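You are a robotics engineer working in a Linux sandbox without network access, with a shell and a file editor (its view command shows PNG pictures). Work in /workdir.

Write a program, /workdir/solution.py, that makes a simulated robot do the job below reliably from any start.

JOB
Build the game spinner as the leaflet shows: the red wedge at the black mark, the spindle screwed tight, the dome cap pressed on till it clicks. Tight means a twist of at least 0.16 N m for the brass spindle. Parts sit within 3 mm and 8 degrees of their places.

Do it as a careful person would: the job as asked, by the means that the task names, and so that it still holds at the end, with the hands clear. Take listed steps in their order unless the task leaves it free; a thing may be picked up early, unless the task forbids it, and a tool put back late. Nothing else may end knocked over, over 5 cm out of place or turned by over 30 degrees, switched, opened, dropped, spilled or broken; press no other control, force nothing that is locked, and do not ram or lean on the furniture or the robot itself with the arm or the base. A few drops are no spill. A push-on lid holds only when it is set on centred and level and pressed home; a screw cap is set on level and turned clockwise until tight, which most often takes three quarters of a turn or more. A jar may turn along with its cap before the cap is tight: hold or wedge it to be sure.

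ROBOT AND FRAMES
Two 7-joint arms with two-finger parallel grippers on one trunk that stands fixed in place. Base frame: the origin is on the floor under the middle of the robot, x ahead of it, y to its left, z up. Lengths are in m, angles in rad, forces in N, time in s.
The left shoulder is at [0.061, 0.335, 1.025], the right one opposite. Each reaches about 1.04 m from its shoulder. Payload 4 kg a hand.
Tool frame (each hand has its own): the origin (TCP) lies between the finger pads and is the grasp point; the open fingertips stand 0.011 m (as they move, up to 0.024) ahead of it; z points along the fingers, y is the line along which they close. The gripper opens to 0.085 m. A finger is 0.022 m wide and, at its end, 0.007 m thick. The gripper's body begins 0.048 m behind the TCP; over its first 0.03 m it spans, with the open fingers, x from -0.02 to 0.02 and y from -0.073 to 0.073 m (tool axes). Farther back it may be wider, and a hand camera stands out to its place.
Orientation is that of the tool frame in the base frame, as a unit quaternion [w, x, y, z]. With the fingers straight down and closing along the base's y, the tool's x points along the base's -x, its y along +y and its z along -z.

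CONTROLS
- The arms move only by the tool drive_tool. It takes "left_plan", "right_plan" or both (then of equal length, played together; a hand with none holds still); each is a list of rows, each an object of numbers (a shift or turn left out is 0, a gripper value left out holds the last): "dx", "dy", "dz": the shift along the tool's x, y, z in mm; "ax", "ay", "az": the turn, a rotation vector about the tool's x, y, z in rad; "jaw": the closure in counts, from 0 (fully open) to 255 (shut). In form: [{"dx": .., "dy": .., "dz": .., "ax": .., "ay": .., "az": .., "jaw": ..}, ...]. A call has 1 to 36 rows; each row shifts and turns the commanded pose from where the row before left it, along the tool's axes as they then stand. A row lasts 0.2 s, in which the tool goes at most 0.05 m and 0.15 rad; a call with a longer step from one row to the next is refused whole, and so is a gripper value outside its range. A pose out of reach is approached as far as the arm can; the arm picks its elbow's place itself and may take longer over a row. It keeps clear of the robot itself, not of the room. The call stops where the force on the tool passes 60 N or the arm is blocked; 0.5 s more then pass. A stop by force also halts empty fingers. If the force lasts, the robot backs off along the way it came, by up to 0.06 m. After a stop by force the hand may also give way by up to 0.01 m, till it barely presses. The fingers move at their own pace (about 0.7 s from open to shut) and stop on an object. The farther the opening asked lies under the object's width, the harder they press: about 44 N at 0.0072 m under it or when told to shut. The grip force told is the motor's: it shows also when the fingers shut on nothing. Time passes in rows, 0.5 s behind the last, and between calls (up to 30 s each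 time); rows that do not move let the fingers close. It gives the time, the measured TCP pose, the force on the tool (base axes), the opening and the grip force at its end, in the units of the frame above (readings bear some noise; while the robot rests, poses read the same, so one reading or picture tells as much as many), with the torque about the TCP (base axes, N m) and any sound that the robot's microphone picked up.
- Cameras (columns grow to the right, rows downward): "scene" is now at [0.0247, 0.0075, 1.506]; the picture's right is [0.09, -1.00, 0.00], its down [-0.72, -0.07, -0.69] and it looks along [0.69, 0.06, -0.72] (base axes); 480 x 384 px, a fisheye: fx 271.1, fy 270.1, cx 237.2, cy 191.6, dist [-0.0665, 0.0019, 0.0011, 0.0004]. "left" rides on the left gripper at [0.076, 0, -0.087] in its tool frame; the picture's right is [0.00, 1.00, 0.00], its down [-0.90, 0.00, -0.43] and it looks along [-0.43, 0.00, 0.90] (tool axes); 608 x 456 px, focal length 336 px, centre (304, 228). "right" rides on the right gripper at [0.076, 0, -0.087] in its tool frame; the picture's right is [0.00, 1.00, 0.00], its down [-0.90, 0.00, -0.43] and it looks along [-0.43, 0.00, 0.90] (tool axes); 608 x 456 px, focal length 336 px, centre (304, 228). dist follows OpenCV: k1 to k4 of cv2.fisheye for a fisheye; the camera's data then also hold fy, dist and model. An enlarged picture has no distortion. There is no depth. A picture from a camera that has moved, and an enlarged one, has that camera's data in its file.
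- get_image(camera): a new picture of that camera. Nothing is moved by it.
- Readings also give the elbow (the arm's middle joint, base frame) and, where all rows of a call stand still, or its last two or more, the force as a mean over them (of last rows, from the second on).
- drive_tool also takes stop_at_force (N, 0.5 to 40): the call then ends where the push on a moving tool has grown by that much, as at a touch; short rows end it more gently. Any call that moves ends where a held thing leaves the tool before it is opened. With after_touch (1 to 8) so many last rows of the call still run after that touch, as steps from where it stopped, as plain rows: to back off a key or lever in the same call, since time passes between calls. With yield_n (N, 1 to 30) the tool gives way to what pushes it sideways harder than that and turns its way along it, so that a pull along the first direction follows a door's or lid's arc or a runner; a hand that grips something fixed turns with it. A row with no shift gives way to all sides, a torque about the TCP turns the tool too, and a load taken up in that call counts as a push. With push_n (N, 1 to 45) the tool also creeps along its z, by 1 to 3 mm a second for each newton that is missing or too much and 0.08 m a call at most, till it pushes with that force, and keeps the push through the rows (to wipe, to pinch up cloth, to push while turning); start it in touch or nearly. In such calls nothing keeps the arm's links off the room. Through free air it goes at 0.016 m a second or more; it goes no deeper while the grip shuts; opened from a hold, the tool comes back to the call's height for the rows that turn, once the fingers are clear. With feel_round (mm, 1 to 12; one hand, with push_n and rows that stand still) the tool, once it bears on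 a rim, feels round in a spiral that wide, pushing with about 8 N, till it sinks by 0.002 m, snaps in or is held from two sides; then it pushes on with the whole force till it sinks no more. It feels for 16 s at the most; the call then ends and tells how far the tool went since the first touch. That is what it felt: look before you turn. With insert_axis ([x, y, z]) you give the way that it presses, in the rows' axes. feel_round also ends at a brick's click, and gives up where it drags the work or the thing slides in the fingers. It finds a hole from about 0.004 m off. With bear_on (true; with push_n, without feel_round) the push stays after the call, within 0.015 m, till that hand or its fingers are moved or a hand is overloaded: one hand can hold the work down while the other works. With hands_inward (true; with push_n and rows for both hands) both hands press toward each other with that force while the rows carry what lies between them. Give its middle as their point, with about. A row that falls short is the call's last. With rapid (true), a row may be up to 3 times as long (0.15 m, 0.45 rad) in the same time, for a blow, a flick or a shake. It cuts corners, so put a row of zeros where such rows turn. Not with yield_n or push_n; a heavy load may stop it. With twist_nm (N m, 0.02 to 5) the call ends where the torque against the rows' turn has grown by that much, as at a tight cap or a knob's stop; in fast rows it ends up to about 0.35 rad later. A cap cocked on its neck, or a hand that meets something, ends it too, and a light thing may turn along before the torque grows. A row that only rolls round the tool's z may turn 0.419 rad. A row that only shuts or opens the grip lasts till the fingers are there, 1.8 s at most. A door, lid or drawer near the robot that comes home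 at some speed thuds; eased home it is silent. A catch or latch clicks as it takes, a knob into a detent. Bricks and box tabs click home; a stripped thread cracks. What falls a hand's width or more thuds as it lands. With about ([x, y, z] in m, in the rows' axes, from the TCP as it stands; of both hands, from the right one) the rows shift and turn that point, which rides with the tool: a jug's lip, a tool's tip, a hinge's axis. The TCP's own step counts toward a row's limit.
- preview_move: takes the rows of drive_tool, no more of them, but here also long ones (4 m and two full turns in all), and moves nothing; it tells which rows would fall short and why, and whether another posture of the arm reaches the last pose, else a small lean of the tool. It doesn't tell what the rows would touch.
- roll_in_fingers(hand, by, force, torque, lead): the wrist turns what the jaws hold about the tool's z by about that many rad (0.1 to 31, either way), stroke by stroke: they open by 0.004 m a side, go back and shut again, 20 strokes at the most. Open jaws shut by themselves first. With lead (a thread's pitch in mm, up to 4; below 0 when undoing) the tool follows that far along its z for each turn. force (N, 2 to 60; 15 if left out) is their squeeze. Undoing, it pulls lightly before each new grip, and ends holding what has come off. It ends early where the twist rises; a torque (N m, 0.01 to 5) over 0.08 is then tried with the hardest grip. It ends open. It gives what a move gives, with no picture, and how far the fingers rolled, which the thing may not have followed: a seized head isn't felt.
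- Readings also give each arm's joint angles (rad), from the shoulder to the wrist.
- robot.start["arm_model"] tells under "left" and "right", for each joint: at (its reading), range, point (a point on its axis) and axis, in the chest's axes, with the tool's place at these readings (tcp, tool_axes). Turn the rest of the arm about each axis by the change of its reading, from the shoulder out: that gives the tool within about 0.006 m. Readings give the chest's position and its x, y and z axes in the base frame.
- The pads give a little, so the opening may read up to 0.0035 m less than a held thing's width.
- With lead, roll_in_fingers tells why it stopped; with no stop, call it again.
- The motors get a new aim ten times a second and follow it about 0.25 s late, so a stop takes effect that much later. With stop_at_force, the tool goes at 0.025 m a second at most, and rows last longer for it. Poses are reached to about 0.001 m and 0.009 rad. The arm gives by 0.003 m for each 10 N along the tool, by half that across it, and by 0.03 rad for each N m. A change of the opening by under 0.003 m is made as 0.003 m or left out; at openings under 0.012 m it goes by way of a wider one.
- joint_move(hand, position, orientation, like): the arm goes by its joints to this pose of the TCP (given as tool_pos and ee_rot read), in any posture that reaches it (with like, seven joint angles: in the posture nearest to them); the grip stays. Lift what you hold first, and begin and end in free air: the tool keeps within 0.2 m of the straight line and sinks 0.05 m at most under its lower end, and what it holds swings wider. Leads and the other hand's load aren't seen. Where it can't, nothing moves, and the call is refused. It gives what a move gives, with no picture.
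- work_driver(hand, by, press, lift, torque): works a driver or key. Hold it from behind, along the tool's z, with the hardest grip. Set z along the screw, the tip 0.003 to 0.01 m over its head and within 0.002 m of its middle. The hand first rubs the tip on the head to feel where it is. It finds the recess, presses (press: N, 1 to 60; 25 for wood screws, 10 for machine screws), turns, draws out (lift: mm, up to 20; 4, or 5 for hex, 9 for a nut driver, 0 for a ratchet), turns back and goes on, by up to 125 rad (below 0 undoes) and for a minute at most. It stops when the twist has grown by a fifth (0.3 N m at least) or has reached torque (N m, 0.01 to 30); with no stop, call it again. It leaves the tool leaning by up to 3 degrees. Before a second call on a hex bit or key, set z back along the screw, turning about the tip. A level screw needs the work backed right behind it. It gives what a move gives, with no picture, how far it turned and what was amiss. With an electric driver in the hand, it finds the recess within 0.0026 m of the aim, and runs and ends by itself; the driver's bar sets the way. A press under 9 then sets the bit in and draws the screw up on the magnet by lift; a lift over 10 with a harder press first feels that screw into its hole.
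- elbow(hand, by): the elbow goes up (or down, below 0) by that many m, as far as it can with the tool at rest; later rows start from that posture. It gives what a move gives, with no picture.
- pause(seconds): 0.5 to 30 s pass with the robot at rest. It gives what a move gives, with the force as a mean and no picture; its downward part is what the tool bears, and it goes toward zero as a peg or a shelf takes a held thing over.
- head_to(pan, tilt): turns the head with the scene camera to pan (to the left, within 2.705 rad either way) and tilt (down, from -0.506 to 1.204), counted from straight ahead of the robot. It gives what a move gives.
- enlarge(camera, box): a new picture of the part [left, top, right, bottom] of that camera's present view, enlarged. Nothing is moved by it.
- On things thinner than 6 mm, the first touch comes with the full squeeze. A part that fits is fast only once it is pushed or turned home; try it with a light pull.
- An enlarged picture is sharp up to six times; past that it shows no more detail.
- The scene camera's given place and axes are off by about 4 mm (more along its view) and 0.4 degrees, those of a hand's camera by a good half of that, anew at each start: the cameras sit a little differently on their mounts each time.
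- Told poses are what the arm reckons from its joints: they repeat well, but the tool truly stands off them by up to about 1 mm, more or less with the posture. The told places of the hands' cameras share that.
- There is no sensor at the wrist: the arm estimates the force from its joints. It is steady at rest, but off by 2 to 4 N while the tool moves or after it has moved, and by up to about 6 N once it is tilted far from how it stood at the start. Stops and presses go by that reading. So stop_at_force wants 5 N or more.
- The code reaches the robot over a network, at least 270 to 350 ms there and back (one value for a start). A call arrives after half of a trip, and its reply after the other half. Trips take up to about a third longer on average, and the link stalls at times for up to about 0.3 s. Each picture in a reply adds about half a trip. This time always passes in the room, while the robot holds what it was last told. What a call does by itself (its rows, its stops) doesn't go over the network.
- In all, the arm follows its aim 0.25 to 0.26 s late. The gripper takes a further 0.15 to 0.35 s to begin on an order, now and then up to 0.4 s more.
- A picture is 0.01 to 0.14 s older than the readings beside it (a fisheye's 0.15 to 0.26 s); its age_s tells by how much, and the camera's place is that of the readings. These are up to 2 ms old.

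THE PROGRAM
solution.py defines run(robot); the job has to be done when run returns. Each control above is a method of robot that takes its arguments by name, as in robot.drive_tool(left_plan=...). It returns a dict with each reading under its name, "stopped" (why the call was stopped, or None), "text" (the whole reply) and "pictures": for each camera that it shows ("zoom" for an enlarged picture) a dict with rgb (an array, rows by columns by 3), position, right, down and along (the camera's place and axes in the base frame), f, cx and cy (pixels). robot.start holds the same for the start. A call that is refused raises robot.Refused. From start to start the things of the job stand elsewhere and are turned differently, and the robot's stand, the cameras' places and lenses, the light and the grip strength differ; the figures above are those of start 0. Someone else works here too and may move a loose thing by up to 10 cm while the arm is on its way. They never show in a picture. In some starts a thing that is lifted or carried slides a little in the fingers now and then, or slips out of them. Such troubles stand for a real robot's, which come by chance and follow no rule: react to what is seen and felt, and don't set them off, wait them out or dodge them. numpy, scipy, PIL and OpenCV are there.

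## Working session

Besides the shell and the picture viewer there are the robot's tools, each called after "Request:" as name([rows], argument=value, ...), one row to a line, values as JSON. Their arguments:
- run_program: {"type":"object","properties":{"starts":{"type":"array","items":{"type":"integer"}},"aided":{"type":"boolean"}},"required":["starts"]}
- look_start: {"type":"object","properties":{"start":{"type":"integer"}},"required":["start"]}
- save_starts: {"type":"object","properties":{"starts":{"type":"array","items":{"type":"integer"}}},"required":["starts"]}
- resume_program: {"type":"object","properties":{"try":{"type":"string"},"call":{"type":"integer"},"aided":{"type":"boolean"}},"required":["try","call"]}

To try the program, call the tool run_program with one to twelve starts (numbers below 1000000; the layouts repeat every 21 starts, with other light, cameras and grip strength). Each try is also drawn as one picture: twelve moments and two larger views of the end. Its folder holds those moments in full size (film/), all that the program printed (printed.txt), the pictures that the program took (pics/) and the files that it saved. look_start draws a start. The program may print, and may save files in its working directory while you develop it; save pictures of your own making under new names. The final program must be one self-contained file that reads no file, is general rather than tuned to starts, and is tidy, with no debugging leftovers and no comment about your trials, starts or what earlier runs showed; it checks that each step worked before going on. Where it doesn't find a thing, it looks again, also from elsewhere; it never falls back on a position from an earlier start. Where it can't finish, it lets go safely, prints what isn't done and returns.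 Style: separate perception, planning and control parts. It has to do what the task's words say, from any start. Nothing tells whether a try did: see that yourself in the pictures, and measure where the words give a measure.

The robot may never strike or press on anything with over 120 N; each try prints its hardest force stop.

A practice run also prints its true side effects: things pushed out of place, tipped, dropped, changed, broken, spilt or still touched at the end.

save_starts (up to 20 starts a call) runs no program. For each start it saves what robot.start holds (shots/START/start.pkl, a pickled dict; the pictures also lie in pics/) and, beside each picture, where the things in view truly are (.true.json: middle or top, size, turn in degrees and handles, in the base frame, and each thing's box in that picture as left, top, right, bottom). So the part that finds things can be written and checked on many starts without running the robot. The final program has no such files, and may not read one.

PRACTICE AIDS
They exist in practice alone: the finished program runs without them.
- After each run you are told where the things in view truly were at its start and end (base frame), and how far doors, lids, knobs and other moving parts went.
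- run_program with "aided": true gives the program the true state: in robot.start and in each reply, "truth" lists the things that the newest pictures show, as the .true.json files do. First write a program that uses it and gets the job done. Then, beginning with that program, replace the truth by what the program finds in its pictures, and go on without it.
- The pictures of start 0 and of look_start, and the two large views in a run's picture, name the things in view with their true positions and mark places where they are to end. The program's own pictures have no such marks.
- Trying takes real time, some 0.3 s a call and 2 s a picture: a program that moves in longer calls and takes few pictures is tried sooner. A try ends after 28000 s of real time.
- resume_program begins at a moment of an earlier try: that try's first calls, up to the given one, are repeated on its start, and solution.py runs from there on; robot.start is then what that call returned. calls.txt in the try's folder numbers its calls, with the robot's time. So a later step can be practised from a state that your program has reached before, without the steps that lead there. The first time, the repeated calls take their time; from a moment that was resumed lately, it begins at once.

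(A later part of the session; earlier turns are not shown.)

```bash
cd /workdir/runs/014_start0; cut -c1-190 events.txt | sed -n 1,135p
```

```text
   1     find_wheel [] -> [700.7 366.4 784. ] (1.4s)
   3     find_wheel [] -> [704.  367.7 780. ] (0.2s)
   3     find_mark [] -> P([704.  367.7 780. ] z[0. 0. 1.] y0.0) (0.0s)
   3   find_base [] -> (., P([703.3 368.5 780. ] z[0. 0. 1.] y0.0)) tool P([682.7 375.9 985.4] z[ 0.07 -0.04 -1.  ] y151.3) open 85.1
  13     calibrate [] -> (P([ 76.2   1.8 -89.5] z[-0.43  0.    0.9 ] y90.1), P([704.6 370.3 783.6] z[0. 0. 1.] y-0.0)) (0.8s)
  13   set_up [] -> None tool P([687.1 360.  933.3] z[-0.02 -0.01 -1.  ] y-152.2) open 85.1
  17     recognise ['purple wedge'] -> (0.928, P([734.2 638.1 760.1] z[0. 0. 1.] y-0.2)) (0.4s)
  18     recognise ['red wedge'] -> (0.926, P([628.4 542.1 760.7] z[0. 0. 1.] y-0.1)) (0.3s)
  19     recognise ['orange wedge'] -> (0.933, P([628.8 638.4 760.4] z[0. 0. 1.] y-0.2)) (0.4s)
  20     recognise ['blue wedge'] -> (0.708, P([733.9 541.9 760.2] z[0. 0. 1.] y-0.1)) (0.3s)
  21     recognise ['arrow'] -> (0.854, P([579.6 592.3 760.6] z[0. 0. 1.] y-90.1)) (0.3s)
  22     recognise ['spindle'] -> (0.123, P([891.2 697.2 764. ] z[-0.18  0.95  0.27] y112.8)) (0.5s)
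  23     recognise ['dome cap'] -> (0.450, P([657.  553.2 771.3] z[ 0.27 -0.96  0.04] y-84.2)) (0.4s)
  24     recognise ['dome cap'] -> (0.406, P([715.9 520.2 776.4] z[-0.9   0.23 -0.38] y-13.0)) (0.4s)
  25     recognise ['bush'] -> (0.579, P([871.9 297.3 758.3] z[0.74 0.   0.68] y-0.1)) (0.2s)
  26     recognise ['collar'] -> (0.686, P([870.2 381.8 757.1] z[0.72 0.05 0.69] y-2.3)) (0.2s)
  26   spot [] -> (yellow wedge, teal wedge, pink wedge, green wedge, spindle, dome cap) tool P([ 651.5  574.6 1015.7] z[ 0.12  0.01 -0.99] y-173.2) open 85.1
  30     recognise ['yellow wedge'] -> (0.783, P([628.6 102.  760.3] z[0. 0. 1.] y-0.1)) (0.3s)
  31     recognise ['teal wedge'] -> (0.916, P([733.9 198.5 760.2] z[0. 0. 1.] y-0.2)) (0.3s)
  32     recognise ['pink wedge'] -> (0.921, P([628.6 198.4 760.5] z[0. 0. 1.] y-0.2)) (0.4s)
  33     recognise ['green wedge'] -> (0.871, P([733.8 102.  760.2] z[0. 0. 1.] y-0.1)) (0.4s)
  34     recognise ['spindle'] -> (0.897, P([579.5 220.6 760.7] z[0. 0. 1.] y-0.3)) (0.6s)
  35     recognise ['dome cap'] -> (0.554, P([717.8 541.9 776.2] z[-0.87 -0.22 -0.43] y13.7)) (0.4s)
  35   spot [] -> () tool P([ 653.6  141.  1015.6] z[ 0.11  0.05 -0.99] y-158.1) open 85.1
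  35 ==== spindle
  37     fit_loose ['spindle'] -> (0.873, P([579.8 220.3 760.7] z[0. 0. 1.] y-0.5)) (0.1s)
  37     recognise ['spindle'] -> (0.872, P([579.8 220.3 760.7] z[0. 0. 1.] y-0.3)) (0.5s)
  37   locate ['spindle'] -> P([579.8 220.3 760.7] z[0. 0. 1.] y-0.5) tool P([591.4 225.8 920.6] z[ 0.02  0.01 -1.  ] y-158.0) open 85.1
  37     plan_transfer ['spindle'] -> T(src P([579.8 220.3 760.7] z[0. 0. 1.] y14.5) held P([ 0.  0. 26.] z[ 0.  0. -1.] y180.0) goal P([704.6 370.3 798.6] z[0. 0. 1.] y30.0) True) (0.3s)
  39     fit_again ['spindle'] -> P([580.  220.4 760.7] z[ 0. -0.  1.] y14.5) (0.0s)
  42   lower [] -> False tool P([580.3 220.2 786.5] z[ 0. -0. -1.] y-165.6) open 38.3
  44   pick ['spindle'] -> None tool P([579.6 220.5 801.3] z[ 0. -0. -1.] y-165.6) open 25.9
  47     fit_held ['spindle'] -> P([-0.1 -0.  26.2] z[-0.01 -0.   -1.  ] y179.9) (0.0s)
  48     fit_base [] -> P([704.8 370.2 783.6] z[0. 0. 1.] y0.0) (0.0s)
  52   line_up [] -> None tool P([703.8 371.1 837. ] z[ 0.05 -0.01 -1.  ] y-150.1) open 25.9
  53   lower [] -> False tool P([703.8 370.  824.7] z[ 0.04 -0.   -1.  ] y-150.0) open 25.9
  53   insert [] -> True tool P([703.8 370.  824.7] z[ 0.04 -0.   -1.  ] y-150.0) open 25.9
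  56     fit_base [] -> P([703.7 370.4 783.5] z[0. 0. 1.] y-0.1) (0.0s)
  57     fit_seated ['spindle'] -> (0.854, P([703.8 370.3 798.6] z[-0.  0.  1.] y-0.1)) (0.0s)
  57   is_seated ['spindle'] -> True tool P([703.3 370.8 905.3] z[ 0.04 -0.01 -1.  ] y-150.0) open 38.3
  59     fit_base [] -> P([703.8 370.2 783.6] z[0. 0. 1.] y-0.1) (0.0s)
  61   lower [] -> False tool P([703.7 370.5 827.9] z[-0. -0. -1.] y-134.7) open 38.3
  62   screw [] -> False tool P([704.6 370.5 825.7] z[-0.01 -0.01 -1.  ] y-102.7) open 41.2
  63   screw [] -> False tool P([704.7 370.5 823.1] z[-0.01 -0.01 -1.  ] y-69.8) open 40.9
  64   screw [] -> False tool P([704.9 370.3 820.7] z[-0.01 -0.02 -1.  ] y-37.6) open 40.3
  65 stopped: the twist at the wrist rose to the torque asked for
  65   screw [] -> True tool P([704.5 369.9 820.3] z[-0.01 -0.02 -1.  ] y-86.9) open 40.0
  66 stopped: the twist at the wrist rose to the torque asked for
  66   screw [] -> True tool P([704.4 369.5 820.5] z[-0.01 -0.02 -1.  ] y-87.6) open 41.2
  68     fit_base [] -> P([703.7 370.3 783.7] z[0. 0. 1.] y-0.1) (0.0s)
  69     fit_seated ['spindle'] -> (0.837, P([703.7 370.4 790.9] z[0. 0. 1.] y-0.1)) (0.0s)
  69   is_seated ['spindle'] -> True tool P([704.6 369.6 880.3] z[-0.01 -0.02 -1.  ] y-87.6) open 41.2
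  69   tighten_spindle [] -> None tool P([704.6 369.6 880.3] z[-0.01 -0.02 -1.  ] y-87.6) open 41.2
  69 ==== purple wedge
  72     fit_loose ['purple wedge'] -> (0.938, P([733.7 638.3 760.4] z[0. 0. 1.] y-0.1)) (0.1s)
  72     recognise ['purple wedge'] -> (0.941, P([733.7 638.3 760.4] z[0. 0. 1.] y-0.1)) (0.4s)
  72   locate ['purple wedge'] -> P([733.7 638.3 760.4] z[0. 0. 1.] y-0.1) tool P([774.7 620.2 897.6] z[ 0.21  0.24 -0.95] y-132.5) open 40.9
  72     plan_transfer ['purple wedge'] -> T(src P([733.7 638.3 760.4] z[0. 0. 1.] y-0.1) held P([71.7  0.  10.1] z[-0.36  0.   -0.93] y-180.0) goal P([703.7 370.3 782.7] z[0. 0. 1.] y44.9) 
  75     fit_again ['purple wedge'] -> P([733.5 638.4 760.8] z[-0.  0.  1.] y-0.2) (0.0s)
  77   lower [] -> False tool P([796.6 638.7 796.2] z[ 0.36 -0.   -0.93] y179.9) open 25.9
  79   pick ['purple wedge'] -> None tool P([796.5 638.6 811. ] z[ 0.36 -0.   -0.93] y179.9) open 14.0
  83     fit_held ['purple wedge'] -> P([71.1 -0.1 10.1] z[-0.36  0.   -0.93] y179.9) (0.0s)
  84     fit_base [] -> P([703.7 370.4 783.6] z[0. 0. 1.] y-0.1) (0.0s)
  86   line_up [] -> None tool P([748.1 415.3 831.6] z[ 0.26  0.24 -0.94] y-135.0) open 14.0
  87   lower [] -> True tool P([748.5 415.2 818.1] z[ 0.26  0.24 -0.94] y-134.9) open 14.0
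  87   insert [] -> True tool P([748.5 415.2 818.1] z[ 0.26  0.24 -0.94] y-134.9) open 14.0
  90     fit_base [] -> P([703.7 370.2 783.7] z[0. 0. 1.] y-0.1) (0.0s)
  91     fit_seated ['purple wedge'] -> (0.901, P([703.4 370.6 783.2] z[ 0. -0.  1.] y44.7)) (0.0s)
  91   is_seated ['purple wedge'] -> True tool P([747.9 415.6 852.2] z[ 0.26  0.23 -0.94] y-134.8) open 25.9
  91 ==== yellow wedge
  94     fit_loose ['yellow wedge'] -> (0.936, P([628.7 102.3 760.8] z[0. 0. 1.] y-0.1)) (0.1s)
  94     recognise ['yellow wedge'] -> (0.937, P([628.7 102.4 760.7] z[0. 0. 1.] y-0.1)) (0.3s)
  94   locate ['yellow wedge'] -> P([628.7 102.4 760.7] z[0. 0. 1.] y-0.1) tool P([695.4 111.  899.1] z[ 0.01  0.02 -1.  ] y-134.9) open 25.9
  94     plan_transfer ['yellow wedge'] -> T(src P([628.7 102.4 760.7] z[0. 0. 1.] y-0.1) held P([64.   0.  34.3] z[ 0.  0. -1.] y-180.0) goal P([703.7 370.2 782.7] z[0. 0. 1.] y89.9) True) 
  96     fit_again ['yellow wedge'] -> P([628.9 102.3 761. ] z[0. 0. 1.] y-0.1) (0.0s)
  98   lower [] -> False tool P([692.9 101.9 795.4] z[ 0.  0. -1.] y180.0) open 25.9
 100   pick ['yellow wedge'] -> None tool P([692.3 102.2 810.7] z[ 0.  0. -1.] y180.0) open 14.0
 103     fit_held ['yellow wedge'] -> P([64.1 -2.9 30.6] z[-0.05  0.   -1.  ] y177.4) (0.0s)
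 104     fit_base [] -> P([703.9 370.3 784. ] z[0. 0. 1.] y-0.0) (0.0s)
 108   line_up [] -> None tool P([703.8 433.8 831.3] z[ 0.01  0.02 -1.  ] y-92.8) open 14.0
 109   lower [] -> False tool P([704.  433.8 815.7] z[ 0.01  0.02 -1.  ] y-92.9) open 14.0
 109   insert [] -> True tool P([704.  433.8 815.7] z[ 0.01  0.02 -1.  ] y-92.9) open 14.0
 112     fit_base [] -> P([703.6 370.2 784. ] z[0. 0. 1.] y-0.0) (0.0s)
 113     fit_seated ['yellow wedge'] -> (0.887, P([704.  370.1 783.9] z[-0.01  0.    1.  ] y90.2)) (0.0s)
 113   is_seated ['yellow wedge'] -> True tool P([703.6 434.  846.9] z[ 0.01  0.02 -1.  ] y-92.9) open 25.9
 113 ==== teal wedge
 116     fit_loose ['teal wedge'] -> (0.844, P([733.6 198.5 760. ] z[0. 0. 1.] y0.0)) (0.0s)
 116     recognise ['teal wedge'] -> (0.887, P([733.5 198.2 760.6] z[0. 0. 1.] y-0.0)) (0.4s)
 116   locate ['teal wedge'] -> P([733.5 198.2 760.6] z[0. 0. 1.] y-0.0) tool P([770.5 221.7 895.6] z[ 0.09 -0.09 -0.99] y-47.9) open 25.9
 116     plan_transfer ['teal wedge'] -> T(src P([733.5 198.2 760.6] z[0. 0. 1.] y-0.0) held P([-51.3  45.3  22.8] z[ 0.24  0.   -0.97] y-45.9) goal P([703.6 370.2 783. ] z[0. 0. 1.] y135.0)
 118     fit_again ['teal wedge'] -> P([733.6 198.9 760.7] z[0. 0. 1.] y-0.5) (0.0s)
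 120   lower [] -> False tool P([796.9 199.1 794.8] z[ 0.17 -0.17 -0.97] y-45.5) open 25.9
 122   pick ['teal wedge'] -> None tool P([797.3 199.5 809.6] z[ 0.17 -0.17 -0.97] y-45.5) open 14.0
 125     fit_held ['teal wedge'] -> P([-50.7  45.1  22.1] z[ 0.25  0.   -0.97] y-45.8) (0.0s)
 126     fit_base [] -> P([703.7 370.  783.8] z[0. 0. 1.] y-0.0) (0.0s)
 129   line_up [] -> None tool P([658.  413.  830.9] z[ 0.02  0.26 -0.96] y90.1) open 14.0
 130   lower [] -> True tool P([658.3 413.5 817.7] z[ 0.02  0.26 -0.96] y90.1) open 14.0
 130   insert [] -> True tool P([658.3 413.5 817.7] z[ 0.02  0.26 -0.96] y90.1) open 14.0
 133     fit_base [] -> P([703.7 369.9 783.7] z[0. 0. 1.] y-0.0) (0.0s)
 134     fit_seated ['teal wedge'] -> (0.886, P([703.6 370.7 782.4] z[-0.   -0.02  1.  ] y135.1)) (0.0s)
 134   is_seated ['teal wedge'] -> True tool P([657.7 413.3 851.9] z[ 0.02  0.26 -0.96] y90.1) open 26.5
 134 ==== red wedge
 136     fit_loose ['red wedge'] -> (0.848, P([628.5 542.5 760.4] z[0. 0. 1.] y-0.5)) (0.0s)
 136     recognise ['red wedge'] -> (0.847, P([628.5 542.6 760.3] z[0. 0. 1.] y-0.6)) (0.4s)
 136   locate ['red wedge'] -> P([628.5 542.5 760.4] z[0. 0. 1.] y-0.5) tool P([686.5 528.6 900.6] z[ 0.   -0.02 -1.  ] y90.1) open 26.5
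 136     plan_transfer ['red wedge'] -> T(src P([628.5 542.5 760.4] z[0. 0. 1.] y-0.5) held P([56.   0.  34.3] z[ 0.  0. -1.] y180.0) goal P([703.7 369.9 782.7] z[0. 0. 1.] y180.0) True) (1.
 138     fit_again ['red wedge'] -> P([629.  542.5 760.6] z[ 0. -0.  1.] y-0.2) (0.0s)
 140   lower [] -> False tool P([684.9 541.7 794.8] z[-0. -0. -1.] y-179.9) open 26.5
 142   pick ['red wedge'] -> None tool P([685.  541.7 810.2] z[ 0.  0. -1.] y-179.9) open 14.0
 144 stopped: stopped in row 4 (left hand): the held thing left the tool; the commanded pose is now the measured one
 144 !! insert: the part is not in the fingers
 146     fit_loose ['red wedge'] -> (0.052, P([623.6 516.7 760.1] z[0. 0. 1.] y1.7)) (0.1s)
 146     recognise ['red wedge'] -> (0.864, P([629.2 551.6 760.5] z[0. 0. 1.] y-19.6)) (0.4s)
 146   locate ['red wedge'] -> P([629.2 551.6 760.5] z[0. 0. 1.] y-19.6) tool P([692.3 514.3 901. ] z[ 0.03 -0.01 -1.  ] y156.5) open 0.0
 146     plan_transfer ['red wedge'] -> T(src P([629.2 551.6 760.5] z[0. 0. 1.] y-19.6) held P([-42.3 -45.3  34.3] z[ 0.  0. -1.] y45.0) goal P([703.7 369.9 782.7] z[0. 0. 1.] y180.0) True) 
 148     fit_again ['red wedge'] -> P([629.  551.5 760.3] z[-0.  0.  1.] y-19.6) (0.0s)
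 150   lower [] -> False tool P([686.5 529.1 794.5] z[ 0. -0. -1.] y25.4) open 25.9
 152   pick ['red wedge'] -> None tool P([687.3 529.1 810. ] z[ 0.   -0.01 -1.  ] y25.4) open 14.0
 155     fit_held ['red wedge'] -> P([-41.4 -45.5  33.8] z[-0.01  0.   -1.  ] y45.4) (0.0s)
 156     fit_base [] -> P([704.2 370.2 783.6] z[0. 0. 1.] y-0.1) (0.0s)
 159   line_up [] -> None tool P([643.6 372.9 830. ] z[-0.02 -0.   -1.  ] y-134.5) open 14.0
 160   lower [] -> True tool P([643.5 372.7 817.2] z[-0.02 -0.   -1.  ] y-134.5) open 14.0
 160   insert [] -> True tool P([643.5 372.7 817.2] z[-0.02 -0.   -1.  ] y-134.5) open 14.0
 163     fit_base [] -> P([703.9 370.3 783.5] z[0. 0. 1.] y-0.1) (0.0s)
 164     fit_seated ['red wedge'] -> (0.882, P([704.1 370.8 782.3] z[ 0.01 -0.    1.  ] y-179.8)) (0.0s)
 164   is_seated ['red wedge'] -> True tool P([643.2 372.5 850. ] z[-0.02 -0.   -1.  ] y-134.5) open 26.5
 164 ==== orange wedge
 166     fit_loose ['orange wedge'] -> (0.949, P([628.5 638.7 760.4] z[0. 0. 1.] y-0.1)) (0.1s)
 166     recognise ['orange wedge'] -> (0.949, P([628.5 638.7 760.4] z[0. 0. 1.] y-0.1)) (0.4s)
 166   locate ['orange wedge'] -> P([628.5 638.7 760.4] z[0. 0. 1.] y-0.1) tool P([682.6 634.9 899.7] z[ 0.12  0.12 -0.98] y-134.4) open 26.5
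 166     plan_transfer ['orange wedge'] -> T(src P([628.5 638.7 760.4] z[0. 0. 1.] y-0.1) held P([64.   0.  34.3] z[ 0.  0. -1.] y-180.0) goal P([703.9 370.3 782.5] z[0. 0. 1.] y-135.1) True
 169     fit_again ['orange wedge'] -> P([629.  638.8 760.4] z[-0. -0.  1.] y-0.1) (0.0s)
 171   lower [] -> False tool P([693.  638.4 794.3] z[ 0.  0. -1.] y179.7) open 26.5
 173   pick ['orange wedge'] -> None tool P([692.7 638.2 810.2] z[ 0.  0. -1.] y-179.9) open 14.0
 176     fit_held ['orange wedge'] -> P([64.   2.9 33.4] z[ 0.  0. -1.] y-177.2) (0.0s)
```

View /workdir/runs/014_start0/film.png

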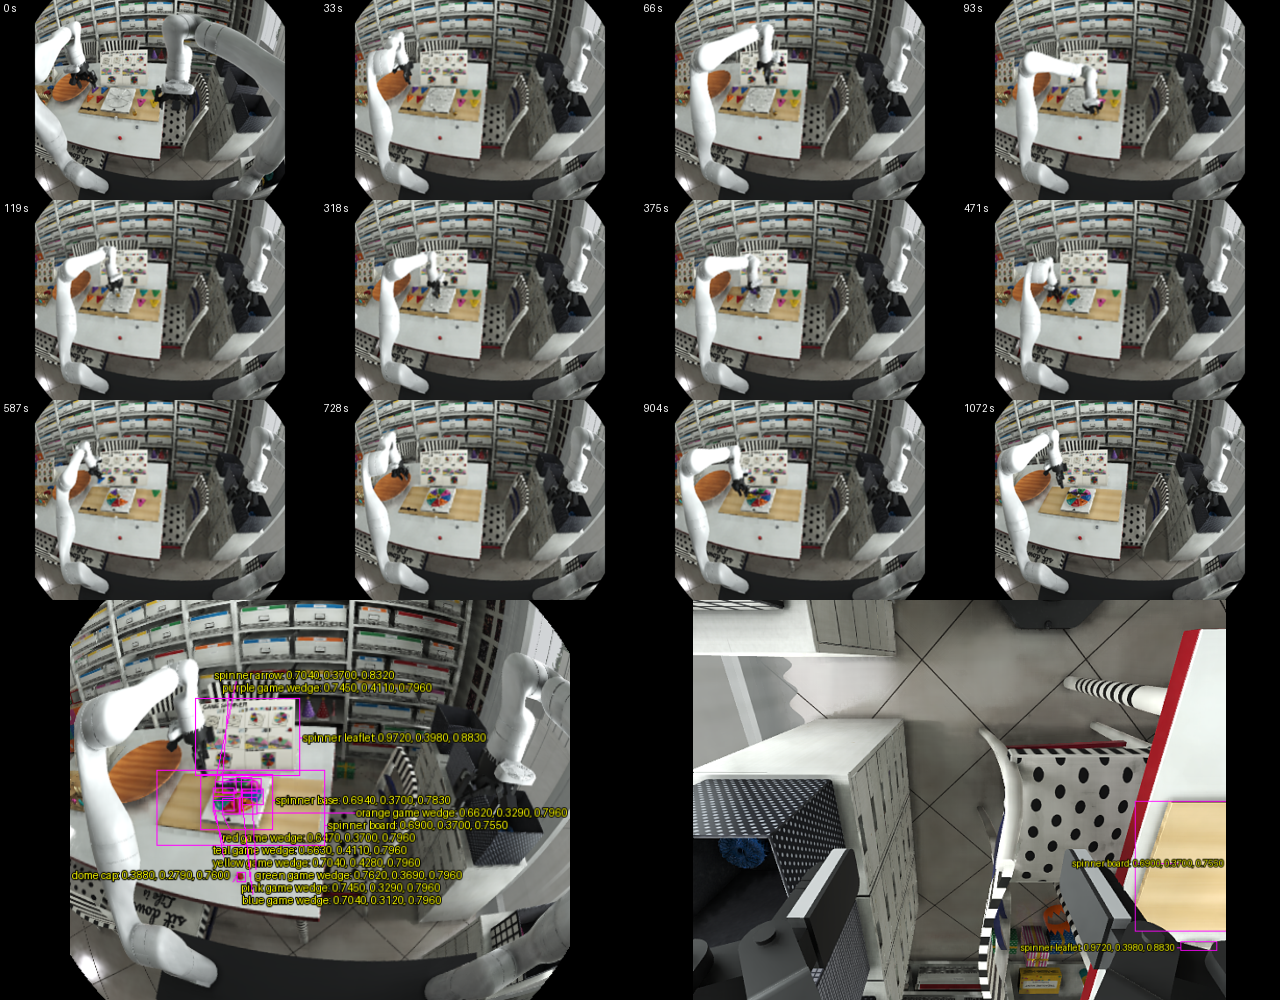

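```bash
cd /workdir/dev; ls -la . src; wc -l src/*; cat mk.sh; cat devlog.py
```

```text
.:
total 4536
drwxr-xr-x 4 agent agent    4096 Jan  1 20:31 .
drwxr-xr-x 8 agent agent    4096 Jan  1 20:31 ..
-rwxr-xr-x 1 agent agent      55 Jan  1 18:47 build.sh
-rw-r--r-- 1 agent agent    2538 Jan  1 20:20 cal007.pkl
-rw-r--r-- 1 agent agent    1178 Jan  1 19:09 colstat.py
-rw-r--r-- 1 agent agent     944 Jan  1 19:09 core.py
-rw-r--r-- 1 agent agent    1614 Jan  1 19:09 core2.py
-rw-r--r-- 1 agent agent    4471 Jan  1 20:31 devlog.py
-rw-r--r-- 1 agent agent    5531 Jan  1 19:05 dims2.py
-rw-r--r-- 1 agent agent    4485 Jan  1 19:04 dims3.py
-rw-r--r-- 1 agent agent    2940 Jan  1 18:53 dims_base.py
-rw-r--r-- 1 agent agent    2398 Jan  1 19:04 dims_f.py
-rw-r--r-- 1 agent agent    1181 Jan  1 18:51 dl.py
-rw-r--r-- 1 agent agent    1149 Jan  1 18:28 dump.py
-rw-r--r-- 1 agent agent    1973 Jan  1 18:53 exp_dims.py
-rw-r--r-- 1 agent agent    2074 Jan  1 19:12 exp_mech.py
-rw-r--r-- 1 agent agent     829 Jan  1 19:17 exp_mech2.py
-rw-r--r-- 1 agent agent     938 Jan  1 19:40 exp_mech3.py
-rw-r--r-- 1 agent agent    3199 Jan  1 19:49 exp_mech4.py
-rw-r--r-- 1 agent agent    3701 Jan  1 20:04 exp_mech5.py
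-rw-r--r-- 1 agent agent    1503 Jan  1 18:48 exp_survey.py
-rw-r--r-- 1 agent agent    2386 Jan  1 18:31 lib0.py
-rw-r--r-- 1 agent agent 2167506 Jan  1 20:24 m.png
-rw-r--r-- 1 agent agent 2313256 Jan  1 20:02 m2.png
-rwxr-xr-x 1 agent agent     162 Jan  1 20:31 mk.sh
-rw-r--r-- 1 agent agent     838 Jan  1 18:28 mont.py
-rw-r--r-- 1 agent agent     278 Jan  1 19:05 mount0.pkl
drwxr-xr-x 3 agent agent    4096 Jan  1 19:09 old
drwxr-xr-x 2 agent agent    4096 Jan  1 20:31 src
-rw-r--r-- 1 agent agent     551 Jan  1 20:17 t_base.py
-rw-r--r-- 1 agent agent    1134 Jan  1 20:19 t_cal.py
-rw-r--r-- 1 agent agent     438 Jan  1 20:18 t_cal2.py
-rw-r--r-- 1 agent agent    2007 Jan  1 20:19 t_cal3.py
-rw-r--r-- 1 agent agent     876 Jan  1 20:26 t_plan.py
-rw-r--r-- 1 agent agent    1286 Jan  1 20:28 t_plan2.py
-rw-r--r-- 1 agent agent    1369 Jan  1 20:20 t_spot.py
-rw-r--r-- 1 agent agent     421 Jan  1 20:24 t_v.py
-rw-r--r-- 1 agent agent     467 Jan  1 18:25 tools_dump.py

src:
total 100
drwxr-xr-x 2 agent agent  4096 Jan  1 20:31 .
drwxr-xr-x 4 agent agent  4096 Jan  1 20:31 ..
-rw-r--r-- 1 agent agent  2155 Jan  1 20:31 a_head.py
-rw-r--r-- 1 agent agent  5299 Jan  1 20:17 b_shapes.py
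-rw-r--r-- 1 agent agent  4661 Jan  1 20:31 c_parts.py
-rw-r--r-- 1 agent agent  8302 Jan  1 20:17 d_fit.py
-rw-r--r-- 1 agent agent 13789 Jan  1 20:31 e_find.py
-rw-r--r-- 1 agent agent  8676 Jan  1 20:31 f_plan.py
-rw-r--r-- 1 agent agent  4018 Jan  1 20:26 k_kin.py
-rw-r--r-- 1 agent agent  4948 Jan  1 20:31 m_arm.py
-rw-r--r-- 1 agent agent  2178 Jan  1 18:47 m_arm0.py
-rw-r--r-- 1 agent agent 15823 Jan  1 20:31 p_job.py
   84 src/a_head.py
  111 src/b_shapes.py
   94 src/c_parts.py
  159 src/d_fit.py
  260 src/e_find.py
  167 src/f_plan.py
   79 src/k_kin.py
  106 src/m_arm.py
   49 src/m_arm0.py
  333 src/p_job.py
 1442 total
#!/bin/bash
cd /workdir/dev; cat src/{a_head,b_shapes,c_parts,k_kin,d_fit,e_find,f_plan,m_arm,p_job}.py $1 > ../solution.py; python3 -m py_compile ../solution.py


# ---- development harness ----
import pickle as _pk, traceback as _tb, time as _time
np.set_printoptions(precision=2, suppress=True, linewidth=200)
_ev = open('events.txt', 'w')
def _f(x):
    if isinstance(x, Pose): return 'P(%s z%s y%.1f)' % ((x.p * 1e3).round(1), x.z.round(3), np.degrees(x.yaw))
    if isinstance(x, Part): return x.name
    if isinstance(x, Transfer): return 'T(src %s held %s goal %s %s)' % (_f(x.source), _f(x.held), _f(x.goal), x.seating)
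    if isinstance(x, (tuple, list)): return '(' + ', '.join(map(_f, x)) + ')'
    if isinstance(x, np.ndarray): return str((x * 1e3).round(1))
    if isinstance(x, (float, np.floating)): return '%.3f' % x
    if isinstance(x, (View, Scene, Job, Arm)): return '.'
    return str(x)
def _say(s): _ev.write('%4d %s\n' % (REC.n, s)); _ev.flush()
def _pack(x):
    if isinstance(x, Pose): return ('Pose', x.p, x.R)
    if isinstance(x, Part): return ('Part', x.name)
    if isinstance(x, View): return ('View', x.n, x.opening, _pack(x.tool.inverse() @ x.camera), x.balance)
    if isinstance(x, Scene): return ('Scene', _pack(x.base), _pack(x.board), {p.name: _pack(q) for p, q in x.loose.items()}, [p.name for p in x.fitted])
    if isinstance(x, Transfer): return ('Transfer', _pack(x.source), _pack(x.held), _pack(x.goal), x.seating)
    if isinstance(x, (tuple, list)): return ('List', [_pack(y) for y in x])
    if isinstance(x, Shape): return None
    return x
_depth = [0]
def _trace(name, show_args=True):
    fn = globals()[name]
    def wrapped(*a, **k):
        args = _pack(a); t = _time.process_time(); _depth[0] += 1
        try: r = fn(*a, **k)
        finally: _depth[0] -= 1
        if _depth[0] == 0:
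            REC.log.append((REC.n, 'call', name, (args, _pack(r))))
            _say('    %s %s -> %s (%.1fs)' % (name, [x.name for x in a if isinstance(x, Part)], _f(r), _time.process_time() - t))
        return r
    globals()[name] = wrapped
def _method(cls, name):
    fn = getattr(cls, name)
    def wrapped(self, *a, **k):
        try: r = fn(self, *a, **k)
        except (Setback, Unfinished) as e:
            if not getattr(e, 'told', 0):
                e.told = 1; _say('!! %s: %s' % (name, e)); print('%d %s %s: %s' % (REC.n, CUR[0], name, e))
            raise
        arm = self if cls is Arm else self.arm
        _say('  %s %s -> %s tool %s open %.1f' % (name, [x.name for x in a if isinstance(x, Part)], _f(r), _f(arm.pose), arm.opening * 1e3))
        return r
    setattr(cls, name, wrapped)
for _n in ('calibrate', 'recognise', 'fit_loose', 'fit_pair', 'fit_again', 'fit_held', 'fit_base', 'fit_seated', 'plan_transfer', 'find_wheel', 'find_mark'): _trace(_n)
for _n in ('go', 'look_at', 'spot', 'locate', 'pick', 'insert', 'set_down', 'is_seated', 'tighten_spindle', 'press_cap', 'set_up', 'check_load', 'find_base'):
    _method(Job, _n) if _n not in ('go', 'check_load', 'look_at') or 0 else None
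for _n in ('lower', 'line_up', 'screw', 'push'): _method(Arm, _n)
CUR = ['-']
_fit = Job.fit
def _fit2(self, part): CUR[0] = part.name; _say('==== ' + part.name); return _fit(self, part)
Job.fit = _fit2
_vinit = View.__init__
def _vinit2(self, picture, opening, mount=CAMERA_MOUNT, balance=np.ones(3)):
    _vinit(self, picture, opening, mount, balance); self.n, self.opening, self.balance = REC.n, opening, balance
View.__init__ = _vinit2
class _Rec:
    def __init__(s, robot):
        s._r = robot; s.start = robot.start; s.Refused = robot.Refused; s.n = 0
        s.log = [(0, 'start', {}, s._strip(robot.start))]
    def _strip(s, r):
        r = {a: b for a, b in r.items() if a != 'text' and not a.startswith(('right', 'chest'))}
        r['pictures'] = {k: {a: b for a, b in v.items() if a != 'rgb'} for k, v in r.get('pictures', {}).items()}
        return r
    def __getattr__(s, name):
        def call(**k):
            s.n += 1
            r = getattr(s._r, name)(**k)
            s.log.append((s.n, name, k, s._strip(r)))
            if r.get('heard'): _say('heard ' + str(r['heard']))
            if r.get('stopped') and 'as much as was asked' not in r['stopped']: _say('stopped: ' + r['stopped'][:150])
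            return r
        return call
    def note(s, tag, data=None): s.log.append((s.n, 'note', tag, data))
_run = run
def run(robot):
    rec = _Rec(robot); globals()['REC'] = rec
    try: _run(rec)
    except Exception: print(_tb.format_exc())
    finally: _pk.dump(rec.log, open('log.pkl', 'wb')); print('cpu %.0f s' % _time.process_time())
```

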